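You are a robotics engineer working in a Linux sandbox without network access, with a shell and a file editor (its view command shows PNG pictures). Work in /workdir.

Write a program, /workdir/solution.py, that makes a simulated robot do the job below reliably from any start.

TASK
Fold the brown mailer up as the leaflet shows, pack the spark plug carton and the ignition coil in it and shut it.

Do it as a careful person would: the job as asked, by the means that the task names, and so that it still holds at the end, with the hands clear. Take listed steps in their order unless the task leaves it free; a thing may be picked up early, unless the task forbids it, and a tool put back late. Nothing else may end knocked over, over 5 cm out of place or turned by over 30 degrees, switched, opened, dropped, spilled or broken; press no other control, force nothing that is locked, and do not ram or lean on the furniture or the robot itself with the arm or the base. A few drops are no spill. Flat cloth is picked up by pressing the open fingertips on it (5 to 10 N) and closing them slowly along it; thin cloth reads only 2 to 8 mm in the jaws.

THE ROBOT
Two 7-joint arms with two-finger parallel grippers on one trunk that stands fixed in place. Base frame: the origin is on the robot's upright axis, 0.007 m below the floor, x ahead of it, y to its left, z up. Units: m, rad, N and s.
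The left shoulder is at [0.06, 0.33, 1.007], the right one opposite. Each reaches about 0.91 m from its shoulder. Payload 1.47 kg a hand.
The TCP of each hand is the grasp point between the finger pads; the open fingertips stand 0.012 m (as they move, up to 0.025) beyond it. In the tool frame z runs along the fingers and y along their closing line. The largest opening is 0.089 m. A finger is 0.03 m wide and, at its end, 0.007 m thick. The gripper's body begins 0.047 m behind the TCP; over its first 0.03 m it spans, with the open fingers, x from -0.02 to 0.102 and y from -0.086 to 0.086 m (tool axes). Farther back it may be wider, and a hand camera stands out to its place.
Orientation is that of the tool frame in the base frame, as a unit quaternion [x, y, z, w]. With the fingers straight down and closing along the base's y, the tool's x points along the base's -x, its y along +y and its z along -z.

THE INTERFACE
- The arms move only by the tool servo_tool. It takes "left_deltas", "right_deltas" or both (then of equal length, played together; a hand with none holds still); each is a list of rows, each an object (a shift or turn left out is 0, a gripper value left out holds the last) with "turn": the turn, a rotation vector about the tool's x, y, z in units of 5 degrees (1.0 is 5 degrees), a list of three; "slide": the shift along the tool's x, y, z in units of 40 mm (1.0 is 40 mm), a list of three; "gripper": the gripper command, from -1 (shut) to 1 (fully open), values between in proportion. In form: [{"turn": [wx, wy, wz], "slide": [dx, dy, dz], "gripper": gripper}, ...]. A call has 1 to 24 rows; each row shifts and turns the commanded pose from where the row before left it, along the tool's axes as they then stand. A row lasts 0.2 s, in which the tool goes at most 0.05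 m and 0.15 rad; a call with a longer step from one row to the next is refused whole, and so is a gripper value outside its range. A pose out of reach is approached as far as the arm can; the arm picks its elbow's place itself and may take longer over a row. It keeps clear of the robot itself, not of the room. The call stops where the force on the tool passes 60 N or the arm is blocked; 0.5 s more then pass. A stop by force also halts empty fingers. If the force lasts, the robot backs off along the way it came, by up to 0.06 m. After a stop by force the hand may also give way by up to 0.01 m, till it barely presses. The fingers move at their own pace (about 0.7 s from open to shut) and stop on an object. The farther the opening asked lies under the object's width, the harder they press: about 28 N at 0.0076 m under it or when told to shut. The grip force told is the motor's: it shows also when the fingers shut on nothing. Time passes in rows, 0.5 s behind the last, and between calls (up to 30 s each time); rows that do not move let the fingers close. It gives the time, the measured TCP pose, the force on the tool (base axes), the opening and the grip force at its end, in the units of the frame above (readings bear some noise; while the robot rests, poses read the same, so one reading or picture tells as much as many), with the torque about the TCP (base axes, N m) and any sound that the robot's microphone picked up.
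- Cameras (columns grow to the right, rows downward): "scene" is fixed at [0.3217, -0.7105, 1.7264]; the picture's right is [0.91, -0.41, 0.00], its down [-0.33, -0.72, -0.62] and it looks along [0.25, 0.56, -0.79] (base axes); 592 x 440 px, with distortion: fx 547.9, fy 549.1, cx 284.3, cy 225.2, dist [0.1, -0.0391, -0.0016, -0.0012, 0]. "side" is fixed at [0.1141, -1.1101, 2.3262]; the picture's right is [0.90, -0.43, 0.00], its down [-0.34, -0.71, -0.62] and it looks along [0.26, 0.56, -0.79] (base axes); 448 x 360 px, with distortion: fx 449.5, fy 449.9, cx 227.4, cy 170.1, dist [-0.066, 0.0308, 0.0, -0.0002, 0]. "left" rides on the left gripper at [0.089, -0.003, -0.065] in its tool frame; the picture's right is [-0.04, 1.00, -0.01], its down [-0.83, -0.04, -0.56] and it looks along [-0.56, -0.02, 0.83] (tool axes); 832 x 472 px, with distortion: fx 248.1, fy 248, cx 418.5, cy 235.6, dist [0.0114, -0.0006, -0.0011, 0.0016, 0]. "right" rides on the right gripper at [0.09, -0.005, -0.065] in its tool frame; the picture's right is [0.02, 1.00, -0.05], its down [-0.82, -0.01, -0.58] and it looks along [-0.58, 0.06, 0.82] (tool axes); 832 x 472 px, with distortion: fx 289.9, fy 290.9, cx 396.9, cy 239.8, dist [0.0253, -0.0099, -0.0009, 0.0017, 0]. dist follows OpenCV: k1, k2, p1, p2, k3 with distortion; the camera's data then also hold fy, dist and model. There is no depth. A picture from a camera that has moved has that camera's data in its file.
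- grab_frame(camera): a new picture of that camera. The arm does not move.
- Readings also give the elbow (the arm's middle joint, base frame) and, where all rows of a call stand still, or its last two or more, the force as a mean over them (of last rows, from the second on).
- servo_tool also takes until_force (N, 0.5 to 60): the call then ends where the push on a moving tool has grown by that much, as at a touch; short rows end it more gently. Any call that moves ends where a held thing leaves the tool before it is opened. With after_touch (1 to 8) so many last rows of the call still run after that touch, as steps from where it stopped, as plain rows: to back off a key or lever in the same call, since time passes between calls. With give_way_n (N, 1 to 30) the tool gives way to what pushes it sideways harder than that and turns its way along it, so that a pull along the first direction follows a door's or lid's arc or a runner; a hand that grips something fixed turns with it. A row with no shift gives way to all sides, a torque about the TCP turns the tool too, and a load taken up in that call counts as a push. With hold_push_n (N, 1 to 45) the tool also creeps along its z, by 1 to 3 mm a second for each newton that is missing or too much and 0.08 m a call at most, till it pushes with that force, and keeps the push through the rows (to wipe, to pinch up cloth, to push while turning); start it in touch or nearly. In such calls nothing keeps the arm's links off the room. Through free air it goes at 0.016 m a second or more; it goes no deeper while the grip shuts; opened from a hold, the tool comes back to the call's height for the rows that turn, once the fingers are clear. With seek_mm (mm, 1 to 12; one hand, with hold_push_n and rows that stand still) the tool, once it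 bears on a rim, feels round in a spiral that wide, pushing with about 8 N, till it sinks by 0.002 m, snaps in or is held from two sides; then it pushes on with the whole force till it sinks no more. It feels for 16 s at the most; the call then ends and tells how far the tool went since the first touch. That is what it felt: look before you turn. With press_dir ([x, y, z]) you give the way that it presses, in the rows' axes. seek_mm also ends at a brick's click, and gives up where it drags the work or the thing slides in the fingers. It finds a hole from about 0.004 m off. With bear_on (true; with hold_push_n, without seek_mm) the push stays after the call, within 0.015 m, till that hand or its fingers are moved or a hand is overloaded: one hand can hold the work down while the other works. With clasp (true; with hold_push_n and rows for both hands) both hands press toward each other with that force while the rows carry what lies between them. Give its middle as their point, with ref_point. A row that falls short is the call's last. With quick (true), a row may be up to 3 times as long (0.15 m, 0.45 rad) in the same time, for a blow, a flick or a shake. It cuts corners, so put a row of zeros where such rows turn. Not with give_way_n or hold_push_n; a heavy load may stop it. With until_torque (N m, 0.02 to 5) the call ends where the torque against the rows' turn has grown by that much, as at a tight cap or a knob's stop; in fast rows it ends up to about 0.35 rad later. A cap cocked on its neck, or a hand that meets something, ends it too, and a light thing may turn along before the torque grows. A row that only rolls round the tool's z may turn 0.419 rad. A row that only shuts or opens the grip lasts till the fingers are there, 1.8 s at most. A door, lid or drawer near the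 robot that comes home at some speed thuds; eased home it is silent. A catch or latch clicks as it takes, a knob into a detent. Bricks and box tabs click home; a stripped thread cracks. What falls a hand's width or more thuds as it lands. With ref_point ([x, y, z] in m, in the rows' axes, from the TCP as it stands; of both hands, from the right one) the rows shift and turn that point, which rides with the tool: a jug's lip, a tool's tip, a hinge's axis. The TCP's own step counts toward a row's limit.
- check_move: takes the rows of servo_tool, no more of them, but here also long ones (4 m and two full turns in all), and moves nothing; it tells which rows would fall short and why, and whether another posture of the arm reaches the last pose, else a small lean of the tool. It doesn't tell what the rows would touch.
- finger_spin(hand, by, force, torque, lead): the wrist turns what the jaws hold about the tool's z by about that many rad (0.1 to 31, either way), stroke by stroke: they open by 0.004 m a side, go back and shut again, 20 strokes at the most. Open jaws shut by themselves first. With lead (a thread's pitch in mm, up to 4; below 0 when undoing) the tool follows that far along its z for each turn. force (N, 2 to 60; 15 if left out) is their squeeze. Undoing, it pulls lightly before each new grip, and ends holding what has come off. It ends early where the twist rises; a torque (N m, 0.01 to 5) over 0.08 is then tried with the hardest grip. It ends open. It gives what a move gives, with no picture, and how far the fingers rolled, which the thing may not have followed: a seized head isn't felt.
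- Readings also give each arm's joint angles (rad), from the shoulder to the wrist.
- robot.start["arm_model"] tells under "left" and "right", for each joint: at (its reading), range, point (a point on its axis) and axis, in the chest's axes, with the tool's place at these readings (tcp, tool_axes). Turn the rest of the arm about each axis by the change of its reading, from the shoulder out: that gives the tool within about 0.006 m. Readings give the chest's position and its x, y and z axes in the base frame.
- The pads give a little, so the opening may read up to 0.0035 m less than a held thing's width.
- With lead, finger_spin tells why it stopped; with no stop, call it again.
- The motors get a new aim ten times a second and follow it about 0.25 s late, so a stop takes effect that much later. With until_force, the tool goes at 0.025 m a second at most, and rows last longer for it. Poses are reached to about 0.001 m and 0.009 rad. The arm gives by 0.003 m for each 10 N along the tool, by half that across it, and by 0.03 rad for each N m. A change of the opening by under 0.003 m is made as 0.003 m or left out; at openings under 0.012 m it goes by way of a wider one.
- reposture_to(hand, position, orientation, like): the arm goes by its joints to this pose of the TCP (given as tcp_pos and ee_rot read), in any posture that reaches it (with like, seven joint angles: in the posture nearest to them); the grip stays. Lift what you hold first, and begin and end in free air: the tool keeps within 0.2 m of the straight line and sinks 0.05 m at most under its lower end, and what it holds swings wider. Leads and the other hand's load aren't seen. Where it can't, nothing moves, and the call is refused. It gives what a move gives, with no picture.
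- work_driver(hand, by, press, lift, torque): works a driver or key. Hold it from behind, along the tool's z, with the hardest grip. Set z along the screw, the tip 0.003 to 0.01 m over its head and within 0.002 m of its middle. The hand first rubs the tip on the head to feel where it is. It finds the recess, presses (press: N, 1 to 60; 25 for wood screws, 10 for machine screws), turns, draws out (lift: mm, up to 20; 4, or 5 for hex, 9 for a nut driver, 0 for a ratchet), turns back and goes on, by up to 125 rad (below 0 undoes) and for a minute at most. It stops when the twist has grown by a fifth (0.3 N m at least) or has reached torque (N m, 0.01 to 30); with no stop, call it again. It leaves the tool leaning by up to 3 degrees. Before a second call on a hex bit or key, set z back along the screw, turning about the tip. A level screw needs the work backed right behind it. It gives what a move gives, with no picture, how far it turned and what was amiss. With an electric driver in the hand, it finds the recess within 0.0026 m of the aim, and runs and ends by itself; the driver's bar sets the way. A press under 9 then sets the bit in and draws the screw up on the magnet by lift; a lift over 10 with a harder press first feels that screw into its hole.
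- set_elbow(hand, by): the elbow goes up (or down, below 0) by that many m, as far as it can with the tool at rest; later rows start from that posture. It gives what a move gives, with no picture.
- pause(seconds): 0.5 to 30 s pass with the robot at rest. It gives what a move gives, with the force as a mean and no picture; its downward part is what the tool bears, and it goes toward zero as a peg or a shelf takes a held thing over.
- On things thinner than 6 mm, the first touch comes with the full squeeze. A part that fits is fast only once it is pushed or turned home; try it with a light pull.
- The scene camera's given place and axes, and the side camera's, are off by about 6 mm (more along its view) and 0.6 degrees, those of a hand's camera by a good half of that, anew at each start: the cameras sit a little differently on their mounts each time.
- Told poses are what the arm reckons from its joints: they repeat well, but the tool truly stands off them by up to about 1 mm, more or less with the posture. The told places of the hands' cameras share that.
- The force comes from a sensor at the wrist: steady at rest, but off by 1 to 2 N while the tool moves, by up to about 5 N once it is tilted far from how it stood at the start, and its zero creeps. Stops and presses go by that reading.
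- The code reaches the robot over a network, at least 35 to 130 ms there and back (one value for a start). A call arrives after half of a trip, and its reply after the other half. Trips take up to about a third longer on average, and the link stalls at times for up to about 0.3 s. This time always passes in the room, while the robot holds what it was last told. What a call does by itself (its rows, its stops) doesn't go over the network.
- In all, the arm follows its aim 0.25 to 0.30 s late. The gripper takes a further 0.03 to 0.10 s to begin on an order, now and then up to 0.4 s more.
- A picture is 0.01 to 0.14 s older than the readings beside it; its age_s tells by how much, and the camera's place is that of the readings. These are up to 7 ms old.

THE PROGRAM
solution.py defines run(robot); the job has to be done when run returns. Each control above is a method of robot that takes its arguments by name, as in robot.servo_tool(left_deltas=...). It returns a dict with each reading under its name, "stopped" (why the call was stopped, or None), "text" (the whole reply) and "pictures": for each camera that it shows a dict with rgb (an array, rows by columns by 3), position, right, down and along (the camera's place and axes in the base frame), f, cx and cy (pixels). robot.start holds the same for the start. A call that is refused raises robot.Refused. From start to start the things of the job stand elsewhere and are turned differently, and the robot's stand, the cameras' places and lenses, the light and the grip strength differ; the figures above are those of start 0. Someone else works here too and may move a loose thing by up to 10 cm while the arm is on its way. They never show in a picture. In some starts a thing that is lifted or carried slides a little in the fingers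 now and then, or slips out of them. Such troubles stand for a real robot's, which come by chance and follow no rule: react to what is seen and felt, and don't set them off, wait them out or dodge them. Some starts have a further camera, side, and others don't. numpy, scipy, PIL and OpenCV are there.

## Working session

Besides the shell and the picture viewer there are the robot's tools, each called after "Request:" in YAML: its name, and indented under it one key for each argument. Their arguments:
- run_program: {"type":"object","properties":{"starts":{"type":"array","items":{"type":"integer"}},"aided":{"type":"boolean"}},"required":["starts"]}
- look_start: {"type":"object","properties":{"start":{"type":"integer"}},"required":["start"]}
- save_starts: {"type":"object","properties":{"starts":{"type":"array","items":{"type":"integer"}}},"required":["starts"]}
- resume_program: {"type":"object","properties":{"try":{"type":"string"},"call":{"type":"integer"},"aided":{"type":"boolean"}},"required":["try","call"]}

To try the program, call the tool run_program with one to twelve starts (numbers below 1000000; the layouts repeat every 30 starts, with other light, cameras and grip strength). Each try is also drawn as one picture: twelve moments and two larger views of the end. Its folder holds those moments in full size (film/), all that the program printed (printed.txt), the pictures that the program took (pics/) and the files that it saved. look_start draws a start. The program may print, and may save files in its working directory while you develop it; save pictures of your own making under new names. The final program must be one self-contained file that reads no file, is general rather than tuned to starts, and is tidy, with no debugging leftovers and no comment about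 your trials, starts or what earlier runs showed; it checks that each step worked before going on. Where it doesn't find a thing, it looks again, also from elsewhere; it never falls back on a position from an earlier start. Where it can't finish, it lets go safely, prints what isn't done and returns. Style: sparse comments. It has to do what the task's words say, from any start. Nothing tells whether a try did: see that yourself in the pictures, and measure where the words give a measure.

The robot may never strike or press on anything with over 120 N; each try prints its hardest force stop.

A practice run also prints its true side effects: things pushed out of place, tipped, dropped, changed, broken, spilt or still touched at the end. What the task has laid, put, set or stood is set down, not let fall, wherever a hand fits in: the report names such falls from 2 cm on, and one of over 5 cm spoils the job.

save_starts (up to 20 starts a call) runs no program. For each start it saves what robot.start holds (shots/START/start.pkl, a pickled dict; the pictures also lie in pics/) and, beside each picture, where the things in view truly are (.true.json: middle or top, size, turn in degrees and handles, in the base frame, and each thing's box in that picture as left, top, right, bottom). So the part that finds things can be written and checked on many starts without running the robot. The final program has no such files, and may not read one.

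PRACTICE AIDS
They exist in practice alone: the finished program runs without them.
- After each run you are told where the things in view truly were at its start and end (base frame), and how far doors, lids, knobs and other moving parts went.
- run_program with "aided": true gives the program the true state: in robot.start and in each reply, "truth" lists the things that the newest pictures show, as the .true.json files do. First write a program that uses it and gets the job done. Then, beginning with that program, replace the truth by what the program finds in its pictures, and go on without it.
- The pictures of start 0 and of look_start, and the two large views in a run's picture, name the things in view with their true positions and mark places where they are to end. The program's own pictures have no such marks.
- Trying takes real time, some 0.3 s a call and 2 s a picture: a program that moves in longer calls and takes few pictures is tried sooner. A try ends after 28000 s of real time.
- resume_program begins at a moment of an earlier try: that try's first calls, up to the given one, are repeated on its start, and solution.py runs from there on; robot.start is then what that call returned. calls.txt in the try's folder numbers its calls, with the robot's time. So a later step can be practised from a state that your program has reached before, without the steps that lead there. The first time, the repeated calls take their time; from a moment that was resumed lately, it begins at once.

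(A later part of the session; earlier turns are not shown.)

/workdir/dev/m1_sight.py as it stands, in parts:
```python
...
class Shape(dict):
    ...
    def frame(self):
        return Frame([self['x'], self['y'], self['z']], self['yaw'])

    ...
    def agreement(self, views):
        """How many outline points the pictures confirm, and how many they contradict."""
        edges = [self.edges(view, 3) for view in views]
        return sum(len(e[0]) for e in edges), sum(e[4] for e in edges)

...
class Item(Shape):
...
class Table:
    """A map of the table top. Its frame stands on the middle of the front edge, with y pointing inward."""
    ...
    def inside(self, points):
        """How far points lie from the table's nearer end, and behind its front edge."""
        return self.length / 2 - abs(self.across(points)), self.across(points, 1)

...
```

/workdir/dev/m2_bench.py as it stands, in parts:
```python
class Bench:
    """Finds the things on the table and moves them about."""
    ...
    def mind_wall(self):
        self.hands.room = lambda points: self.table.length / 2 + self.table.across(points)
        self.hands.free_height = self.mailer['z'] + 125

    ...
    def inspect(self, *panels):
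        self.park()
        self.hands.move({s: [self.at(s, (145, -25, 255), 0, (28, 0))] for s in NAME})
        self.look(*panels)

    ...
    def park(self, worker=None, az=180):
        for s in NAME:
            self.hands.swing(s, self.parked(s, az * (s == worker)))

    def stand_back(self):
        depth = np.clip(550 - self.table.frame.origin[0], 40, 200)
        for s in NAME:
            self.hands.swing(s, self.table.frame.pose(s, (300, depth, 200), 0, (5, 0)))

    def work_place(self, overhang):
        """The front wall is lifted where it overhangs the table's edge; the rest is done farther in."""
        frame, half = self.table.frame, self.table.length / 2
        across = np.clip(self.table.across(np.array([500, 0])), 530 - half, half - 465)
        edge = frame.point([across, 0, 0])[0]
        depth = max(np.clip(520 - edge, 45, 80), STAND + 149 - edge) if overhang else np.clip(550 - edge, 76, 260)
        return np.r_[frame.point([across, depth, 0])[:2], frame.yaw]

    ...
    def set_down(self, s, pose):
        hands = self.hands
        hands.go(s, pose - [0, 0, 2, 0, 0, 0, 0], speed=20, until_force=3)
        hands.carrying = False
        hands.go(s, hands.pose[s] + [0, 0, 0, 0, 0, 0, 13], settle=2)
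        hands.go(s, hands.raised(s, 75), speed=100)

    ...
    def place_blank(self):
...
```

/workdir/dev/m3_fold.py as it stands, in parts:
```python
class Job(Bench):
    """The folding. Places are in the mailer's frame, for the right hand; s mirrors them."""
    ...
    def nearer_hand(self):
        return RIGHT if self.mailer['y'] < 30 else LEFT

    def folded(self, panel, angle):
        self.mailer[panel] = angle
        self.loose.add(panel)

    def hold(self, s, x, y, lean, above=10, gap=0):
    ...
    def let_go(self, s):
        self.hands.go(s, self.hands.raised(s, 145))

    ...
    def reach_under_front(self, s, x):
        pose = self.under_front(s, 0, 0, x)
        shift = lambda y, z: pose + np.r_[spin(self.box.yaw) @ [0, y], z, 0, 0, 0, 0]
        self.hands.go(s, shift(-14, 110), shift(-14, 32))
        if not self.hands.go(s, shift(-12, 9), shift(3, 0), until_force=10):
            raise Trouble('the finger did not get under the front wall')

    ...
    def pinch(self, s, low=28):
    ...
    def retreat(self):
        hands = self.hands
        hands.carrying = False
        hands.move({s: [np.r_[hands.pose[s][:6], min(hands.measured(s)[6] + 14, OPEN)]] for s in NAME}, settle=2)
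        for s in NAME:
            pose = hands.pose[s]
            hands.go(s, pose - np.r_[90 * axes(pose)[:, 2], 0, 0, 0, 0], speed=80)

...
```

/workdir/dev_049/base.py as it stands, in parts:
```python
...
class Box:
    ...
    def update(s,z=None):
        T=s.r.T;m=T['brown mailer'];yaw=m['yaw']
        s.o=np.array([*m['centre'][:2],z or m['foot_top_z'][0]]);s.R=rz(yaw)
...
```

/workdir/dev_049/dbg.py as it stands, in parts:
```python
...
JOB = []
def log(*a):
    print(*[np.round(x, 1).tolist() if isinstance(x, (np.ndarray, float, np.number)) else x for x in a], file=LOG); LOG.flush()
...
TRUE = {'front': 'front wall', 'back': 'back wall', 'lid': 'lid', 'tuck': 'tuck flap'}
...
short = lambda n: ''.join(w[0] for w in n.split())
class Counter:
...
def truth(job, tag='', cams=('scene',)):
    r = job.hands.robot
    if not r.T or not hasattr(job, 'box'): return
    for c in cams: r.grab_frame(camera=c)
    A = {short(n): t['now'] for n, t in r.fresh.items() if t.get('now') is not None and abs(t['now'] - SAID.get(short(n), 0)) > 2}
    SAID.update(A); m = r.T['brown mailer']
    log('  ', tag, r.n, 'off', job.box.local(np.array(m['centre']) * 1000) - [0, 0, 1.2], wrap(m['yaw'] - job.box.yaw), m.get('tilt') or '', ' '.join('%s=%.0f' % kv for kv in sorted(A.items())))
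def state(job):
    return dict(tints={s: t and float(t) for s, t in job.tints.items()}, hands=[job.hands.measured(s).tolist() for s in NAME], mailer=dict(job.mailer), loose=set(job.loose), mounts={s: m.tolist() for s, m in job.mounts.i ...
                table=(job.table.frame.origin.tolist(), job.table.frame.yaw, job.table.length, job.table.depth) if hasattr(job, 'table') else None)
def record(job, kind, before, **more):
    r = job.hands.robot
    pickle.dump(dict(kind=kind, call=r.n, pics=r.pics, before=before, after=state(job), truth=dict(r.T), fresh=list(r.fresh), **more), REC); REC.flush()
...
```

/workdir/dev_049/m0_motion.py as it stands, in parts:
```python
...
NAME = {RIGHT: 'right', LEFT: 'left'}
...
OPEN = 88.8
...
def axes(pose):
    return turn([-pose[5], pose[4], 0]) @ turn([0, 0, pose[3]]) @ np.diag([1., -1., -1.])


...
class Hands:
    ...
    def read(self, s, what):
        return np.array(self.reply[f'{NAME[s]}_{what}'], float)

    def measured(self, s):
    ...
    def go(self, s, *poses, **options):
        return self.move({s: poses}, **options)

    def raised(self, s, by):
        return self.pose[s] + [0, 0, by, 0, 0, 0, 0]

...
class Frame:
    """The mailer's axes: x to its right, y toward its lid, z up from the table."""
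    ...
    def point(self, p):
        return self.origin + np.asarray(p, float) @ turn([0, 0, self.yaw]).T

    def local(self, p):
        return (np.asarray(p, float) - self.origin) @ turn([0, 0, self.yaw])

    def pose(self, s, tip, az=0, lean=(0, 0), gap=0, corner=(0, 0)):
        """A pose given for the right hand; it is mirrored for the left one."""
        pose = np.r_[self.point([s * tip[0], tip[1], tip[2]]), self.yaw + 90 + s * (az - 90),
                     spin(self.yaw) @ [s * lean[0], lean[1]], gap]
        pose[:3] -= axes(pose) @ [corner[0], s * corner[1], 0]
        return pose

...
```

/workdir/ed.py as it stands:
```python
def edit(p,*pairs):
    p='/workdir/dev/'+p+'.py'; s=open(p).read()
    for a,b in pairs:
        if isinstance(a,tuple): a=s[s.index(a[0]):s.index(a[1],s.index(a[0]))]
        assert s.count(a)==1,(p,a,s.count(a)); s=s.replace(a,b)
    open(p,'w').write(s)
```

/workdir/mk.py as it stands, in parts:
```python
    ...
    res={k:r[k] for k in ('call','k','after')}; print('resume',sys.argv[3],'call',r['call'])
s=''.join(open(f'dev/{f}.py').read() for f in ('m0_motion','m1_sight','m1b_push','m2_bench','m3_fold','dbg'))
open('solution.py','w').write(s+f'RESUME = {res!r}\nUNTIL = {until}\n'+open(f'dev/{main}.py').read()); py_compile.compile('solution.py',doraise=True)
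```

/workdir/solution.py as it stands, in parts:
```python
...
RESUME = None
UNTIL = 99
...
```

```bash
cd /workdir && ls -la --time-style=full-iso dev/{m*,dbg,x_all}.py ed.py | cut -c24-; sed -n '/^_look/,$p' dev/dbg.py; cat dev/x_all.py | head -12; grep -n "inspect\|expect(" dev/m2_bench.py dev/m3_fold.py | cut -c1-120
```

```text
t  4666 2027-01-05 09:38:21.795727547 +0000 dev/dbg.py
t 10771 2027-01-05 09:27:58.804998269 +0000 dev/m0_motion.py
t 17200 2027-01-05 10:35:22.395579509 +0000 dev/m1_sight.py
t  4306 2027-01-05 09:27:58.804739719 +0000 dev/m1b_push.py
t 13664 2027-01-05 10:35:22.396089369 +0000 dev/m2_bench.py
t 18763 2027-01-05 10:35:22.396397449 +0000 dev/m3_fold.py
t  1043 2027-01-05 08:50:16.514859844 +0000 dev/x_all.py
t   258 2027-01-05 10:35:22.394063558 +0000 ed.py
_look = Bench.look
def look(self):
    before = state(self)
    try:
        moved = _look(self)
    except Trouble:
        r = self.hands.robot
        if not r.T: raise
        m = r.T['brown mailer']; moved = 0; log('LOOKFAIL', r.n)
        self.mailer.update(x=m['centre'][0] * 1000, y=m['centre'][1] * 1000, yaw=wrap(m['yaw'] + 90.) - 90); self.box = self.mailer.frame()
        self.mailer.update({k: r.fresh[TRUE[k]]['now'] for k in self.loose if TRUE[k] in r.fresh})
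    finally:
        record(self, 'look', before, by=traceback.extract_stack()[-2].name)
    truth(self, 'look %.0f %d/%d' % (moved, *self.mailer.agreement(self.seen)), ())
    return moved
Bench.look = look
def restore(job, st):
    job.mailer.update(st['mailer']); job.loose = st['loose']; job.tints = st.get('tints', job.tints); job.packed = st['packed']; job.box = job.mailer.frame()
    for s in NAME: job.mounts[s][:] = st['mounts'][s]; job.hands.pose[s][6] *= job.hands.pose[s][6] > 3
    job.items = {n: Item(**v) for n, v in st['items'].items()}
    t = job.table = Table.__new__(Table); t.frame = Frame(*st['table'][:2]); t.length, t.depth = st['table'][2:]
    t.room = np.float32(np.maximum(450 - t.inside(t.GRID)[1], 0))
    job.mind_wall()
def measure(self, panel):
    before = state(self)
    r = self.hands.robot
    r.grab_frame(camera='scene')
    self.look()
    record(self, 'measure', before, panel=panel)
    log('   measure', panel, 'fit', self.mailer[panel], 'true', r.T[TRUE[panel]]['now'], '' if TRUE[panel] in r.fresh else 'STALE')
    if TRUE[panel] in r.fresh: self.mailer[panel] = r.T[TRUE[panel]]['now']
Job.measure = measure
def run(robot):
    job = Job(Counter(robot, RESUME['call'] if RESUME else 0)); JOB.append(job)
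    if RESUME: restore(job, RESUME['after'])
dev/m2_bench.py:104:    def inspect(self, *panels):
dev/m3_fold.py:6:    def expect(self, low, high, *panels):
dev/m3_fold.py:7:        self.inspect(*panels)
dev/m3_fold.py:62:        self.expect(14, 60, 'back')
dev/m3_fold.py:83:        self.expect(76, 110, 'front')
dev/m3_fold.py:120:        self.expect(76, 110, 'back')
dev/m3_fold.py:151:            self.inspect()
dev/m3_fold.py:178:        self.expect(68, 110, *ears.values())
dev/m3_fold.py:247:        self.expect(84, 96, ('outer', s))
dev/m3_fold.py:270:        self.inspect()
dev/m3_fold.py:294:        self.expect(28, 75, 'tuck')
dev/m3_fold.py:315:        self.expect(84, 115, ('wing', s))
dev/m3_fold.py:353:        self.expect(86, 96, 'lid')
```

```bash
cd /workdir && sed -i '/^_look = Bench.look/,$d' dev/dbg.py && cat >> dev/dbg.py <<'E'
_look = Bench.look
def look(self, *panels):
    before = state(self); r = self.hands.robot
    try:
        moved = _look(self, *panels)
    except Trouble:
        log('LOOKFAIL', r.n); raise
    finally:
        record(self, 'look', before, by=traceback.extract_stack()[-2].name, panels=panels)
    if r.T: truth(self, 'look %.0f %d/%d' % (moved, *self.mailer.agreement(self.seen)), ())
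    elif moved > 12 or self.mailer.agreement(self.seen)[1] > 8: log('seen', r.n, 'moved', moved, '%d/%d' % self.mailer.agreement(self.seen))
    for p in panels:
        t = r.fresh[TRUE[p]]['now'] if TRUE[p] in r.fresh else None
        log('   measure', short(TRUE[p]), '%.0f' % self.mailer[p] + ('' if t is None else '/%.0f' % t))
        if LENIENT: self.mailer[p] = before['mailer'][p] if t is None else t
    return moved
Bench.look = look
def restore(job, st):
    job.mailer.update(st['mailer']); job.loose = st['loose']; job.tints = st.get('tints', job.tints); job.packed = st['packed']; job.box = job.mailer.frame()
    for s in NAME: job.mounts[s][:] = st['mounts'][s]; job.hands.pose[s][6] *= job.hands.pose[s][6] > 3
    job.items = {n: Item(**v) for n, v in st['items'].items()}
    t = job.table = Table.__new__(Table); t.frame = Frame(*st['table'][:2]); t.length, t.depth = st['table'][2:]
    t.room = np.float32(np.maximum(450 - t.inside(t.GRID)[1], 0))
    job.mind_wall()
_init, _stages = Job.__init__, Job.stages
def init(self, robot):
    _init(self, Counter(robot, RESUME['call'] if RESUME else 0)); JOB.append(self)
    if RESUME: restore(self, RESUME['after'])
def stages(job):
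    def logged(k, name, stage, attempt):
        log('STAGE', '%d%s' % (k, "'" * attempt), name, 'call', job.hands.robot.n, 't', job.hands.reply['clock']); record(job, 'stage', None, k=k)
        try: stage(attempt)
        except Exception as e:
            log('FAILED', job.hands.robot.n, traceback.format_exc()[-600:] if not isinstance(e, Trouble) else e); truth(job, 'failed', ('scene',)); raise
        if k == len(full) - 1: log('DONE', job.hands.reply['clock'])
    full = list(_stages(job))
    return [(name, partial(logged, k, name, stage)) for k, (name, stage) in enumerate(full) if (RESUME['k'] if RESUME else 0) <= k < UNTIL]
Job.__init__, Job.stages = init, stages
E
cat > dev/m4_run.py <<'E'


def run(robot):
    job = Job(robot)
    stages = list(job.stages())
    for k, (name, stage) in enumerate(stages):
        if not job.persist(name, stage):
            print('Not done:', ', '.join(name for name, _ in stages[k:]))
            return
    print('The mailer is folded, packed and shut.')
E
echo "LENIENT = True" > dev/x_len.py; echo "LENIENT = False" > dev/x_all.py
sed -i "s/'m3_fold','dbg'/'m3_fold','m4_run','dbg'/" mk.py
python3 - <<'E'
from ed import edit
edit('m3_fold',
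(("    def retreat(self):","    def stages"),'''    def retreat(self):
        """Lets go of whatever is held and draws the hands back."""
        hands = self.hands
        for s in NAME:
            if hands.carrying and hands.read(s, 'grip_force') > 3 and hands.measured(s)[6] > 12:
                self.set_down(s, hands.raised(s, self.mailer['z'] + 8 - hands.pose[s][2]))
        hands.carrying = False
        for s in sorted(NAME, key=lambda s: -hands.pose[s][2]):
            if self.table and hands.pose[s][2] < self.mailer['z'] + 220:
                gap = hands.measured(s)[6]
                hands.go(s, np.r_[hands.pose[s][:6], min(gap + 12, OPEN)], settle=2)
                hands.go(s, hands.pose[s] - np.r_[90 * axes(hands.pose[s])[:, 2], 0, 0, 0, 0], speed=80)
                hands.go(s, hands.raised(s, max(self.mailer['z'] + 150 - hands.pose[s][2], 0)))
                x, y, z = self.box.local(hands.pose[s][:3])
                if self.mailer['back'] > 45 and s * x < 200:
                    hands.go(s, np.r_[self.box.point([200 * s, y, z]), hands.pose[s][3:]])
        if self.table:
            self.stand_back()

    def persist(self, name, stage):
        for attempt in range(5):
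            try:
                stage(attempt)
                return True
            except (Trouble, self.hands.robot.Refused) as trouble:
                print(f'{name}: {trouble}')
            try:
                self.retreat()
            except (Trouble, self.hands.robot.Refused) as trouble:
                print(f'drawing back: {trouble}')
                log('RETREAT', trouble)  #DBG
        return False

'''),
("        goal = self.work_place(False)\n        for _ in range(3):","        goal = self.work_place(False)\n        for _ in range(3):"),
("    def bring_in(self, attempt=0):\n","""    def resume(self, attempt, *panels):
        if attempt:
            self.look(*panels)
            self.inspect(*panels)

    def bring_in(self, attempt, *panels):
        self.resume(attempt, *panels)
"""),
("        hands = self.hands\n        self.place_blank()","        hands = self.hands\n        if 'back' in self.loose:\n            self.resume(attempt, 'back')\n        self.place_blank()"),
("        self.reach_under_front(s, 55)\n","        self.reach_under_front(s, 55)\n        self.folded('back', 21)\n"),
("        self.let_go(-s)\n        self.folded('back', 21)\n","        self.let_go(-s)\n"),
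("        if self.mailer['front'] < 10 and mis","        self.resume(attempt, 'front')\n        if self.mailer['front'] < 10 and mis"),
("        hands = self.hands\n        self.park(s)\n        self.hold(-s, 45, 14, (14, 0), 35)\n        low","        hands = self.hands\n        self.resume(attempt, 'back')\n        self.park(s)\n        self.hold(-s, 45, 14, (14, 0), 35)\n        low"),
("('front ear', s)}\n        self.bring_in()","('front ear', s)}\n        self.bring_in(attempt, *ears.values())"),
("attempt, s):\n        self.bring_in()","attempt, s):\n        self.bring_in(attempt)"),
("        self.bring_in()\n        self.stand_back()","        self.bring_in(attempt)\n        self.stand_back()"),
("        self.bring_in()\n        s = self.nearer_hand()\n        self.park(-s)","        self.bring_in(attempt, 'tuck')\n        s = self.nearer_hand()\n        self.park(-s)"),
("        self.bring_in()\n        self.park(s)\n        self.pinch(-s, 37)","        self.bring_in(attempt, ('wing', s))\n        self.park(s)\n        self.pinch(-s, 37)"),
("        self.bring_in()\n","        self.bring_in(attempt, 'lid')\n"))
edit('m2_bench',("self.items, self.packed = {}, {}","self.items, self.packed, self.table = {}, {}, None"))
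edit('dbg',("if hasattr(job, 'table') else","if job.table else"))
E
python3 mk.py x_len; sed -n 50,77p t_kin.py | cut -c1-200
```

```text
        q,e=s.solve(h,np.array(like))
        for s.q[h] in np.linspace(s.q[h],q,6)[1:]: s.note(h,e,0,False)
        if VERB: print('  R',NAME[h][0],np.round(s.q[h],2),round(s.m['el']))
        s.t+=3; return s.r
    def pause(s,seconds): s.t+=seconds; return s.r
VERB=False
Job.look=lambda s,*a:0; Job.expect=lambda s,*a:0; Job.place_blank=lambda s:s.stand_back(); Job.views=lambda s:[]
Item.fit=lambda *a,**k:0; Item.agreement=lambda *a:(99,0)
def run(n,only=None,verb=None):
    global VERB
    f=Fake(n); j=Job(f); T=L[n]['T']; st=L[n]['table']
    t=j.table=Table.__new__(Table); t.frame=Frame(*st[:2]); t.length,t.depth=st[2:]; t.room=np.float32(np.maximum(450-t.inside(t.GRID)[1],0))
    j.mailer.update(zip(('x','y','yaw'),j.work_place(True)),z=st[0][2]); j.box=j.mailer.frame()
    j.items={k:Item(x=v['centre'][0]*1000,y=v['centre'][1]*1000,z=st[0][2],yaw=v['yaw'],**SIZES[k]) for k in SIZES for nm,v in T.items() if nm.endswith(k)}
    out={}
    for k,(name,stage) in enumerate(j.stages()):
        f.reset(); VERB=k==verb
        if k==0: j.tour(); j.mind_wall()
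        elif 'pack' in name and name.split()[-1] not in j.items: continue
        else: stage(0)
        for key,v in f.m.items(): out.setdefault(key,{})[k]=v
    lim=dict(el=485,wl=497,wr=750,j6=1,j7=2.95,err=1,hh=-5,dq=.85)
    print(n,'t%d'%f.t,' | '.join(key+' '+' '.join(('%d:%.0f' if abs(v)>4 else '%d:%.2f')%(k,v) for k,v in out[key].items() if v>lim[key]) for key in lim if max(out[key].values())>lim[key]),flush=True)
if __name__=='__main__':
    import os
    if os.environ.get('X'): exec(os.environ['X'])
    for a in sys.argv[1:]:
        run(int(a.split(':')[0]),verb=int(a.split(':')[1]) if ':' in a else None)
```

```bash
cd /workdir && sed -i 's/Job.expect=lambda s,\*a:0/Job.expect=lambda s,*a:s.inspect()/' t_kin.py && (timeout 280 python3 t_kin.py 0 4 10 13 & timeout 280 python3 t_kin.py 1 21 22 28; wait) 2>&1 | tail -12
```

```text
1 t600 
0 t637 el 0:492
21 t605 
4 t637 
22 t611 el 0:505
10 t611 
28 t614 
13 t606 
```

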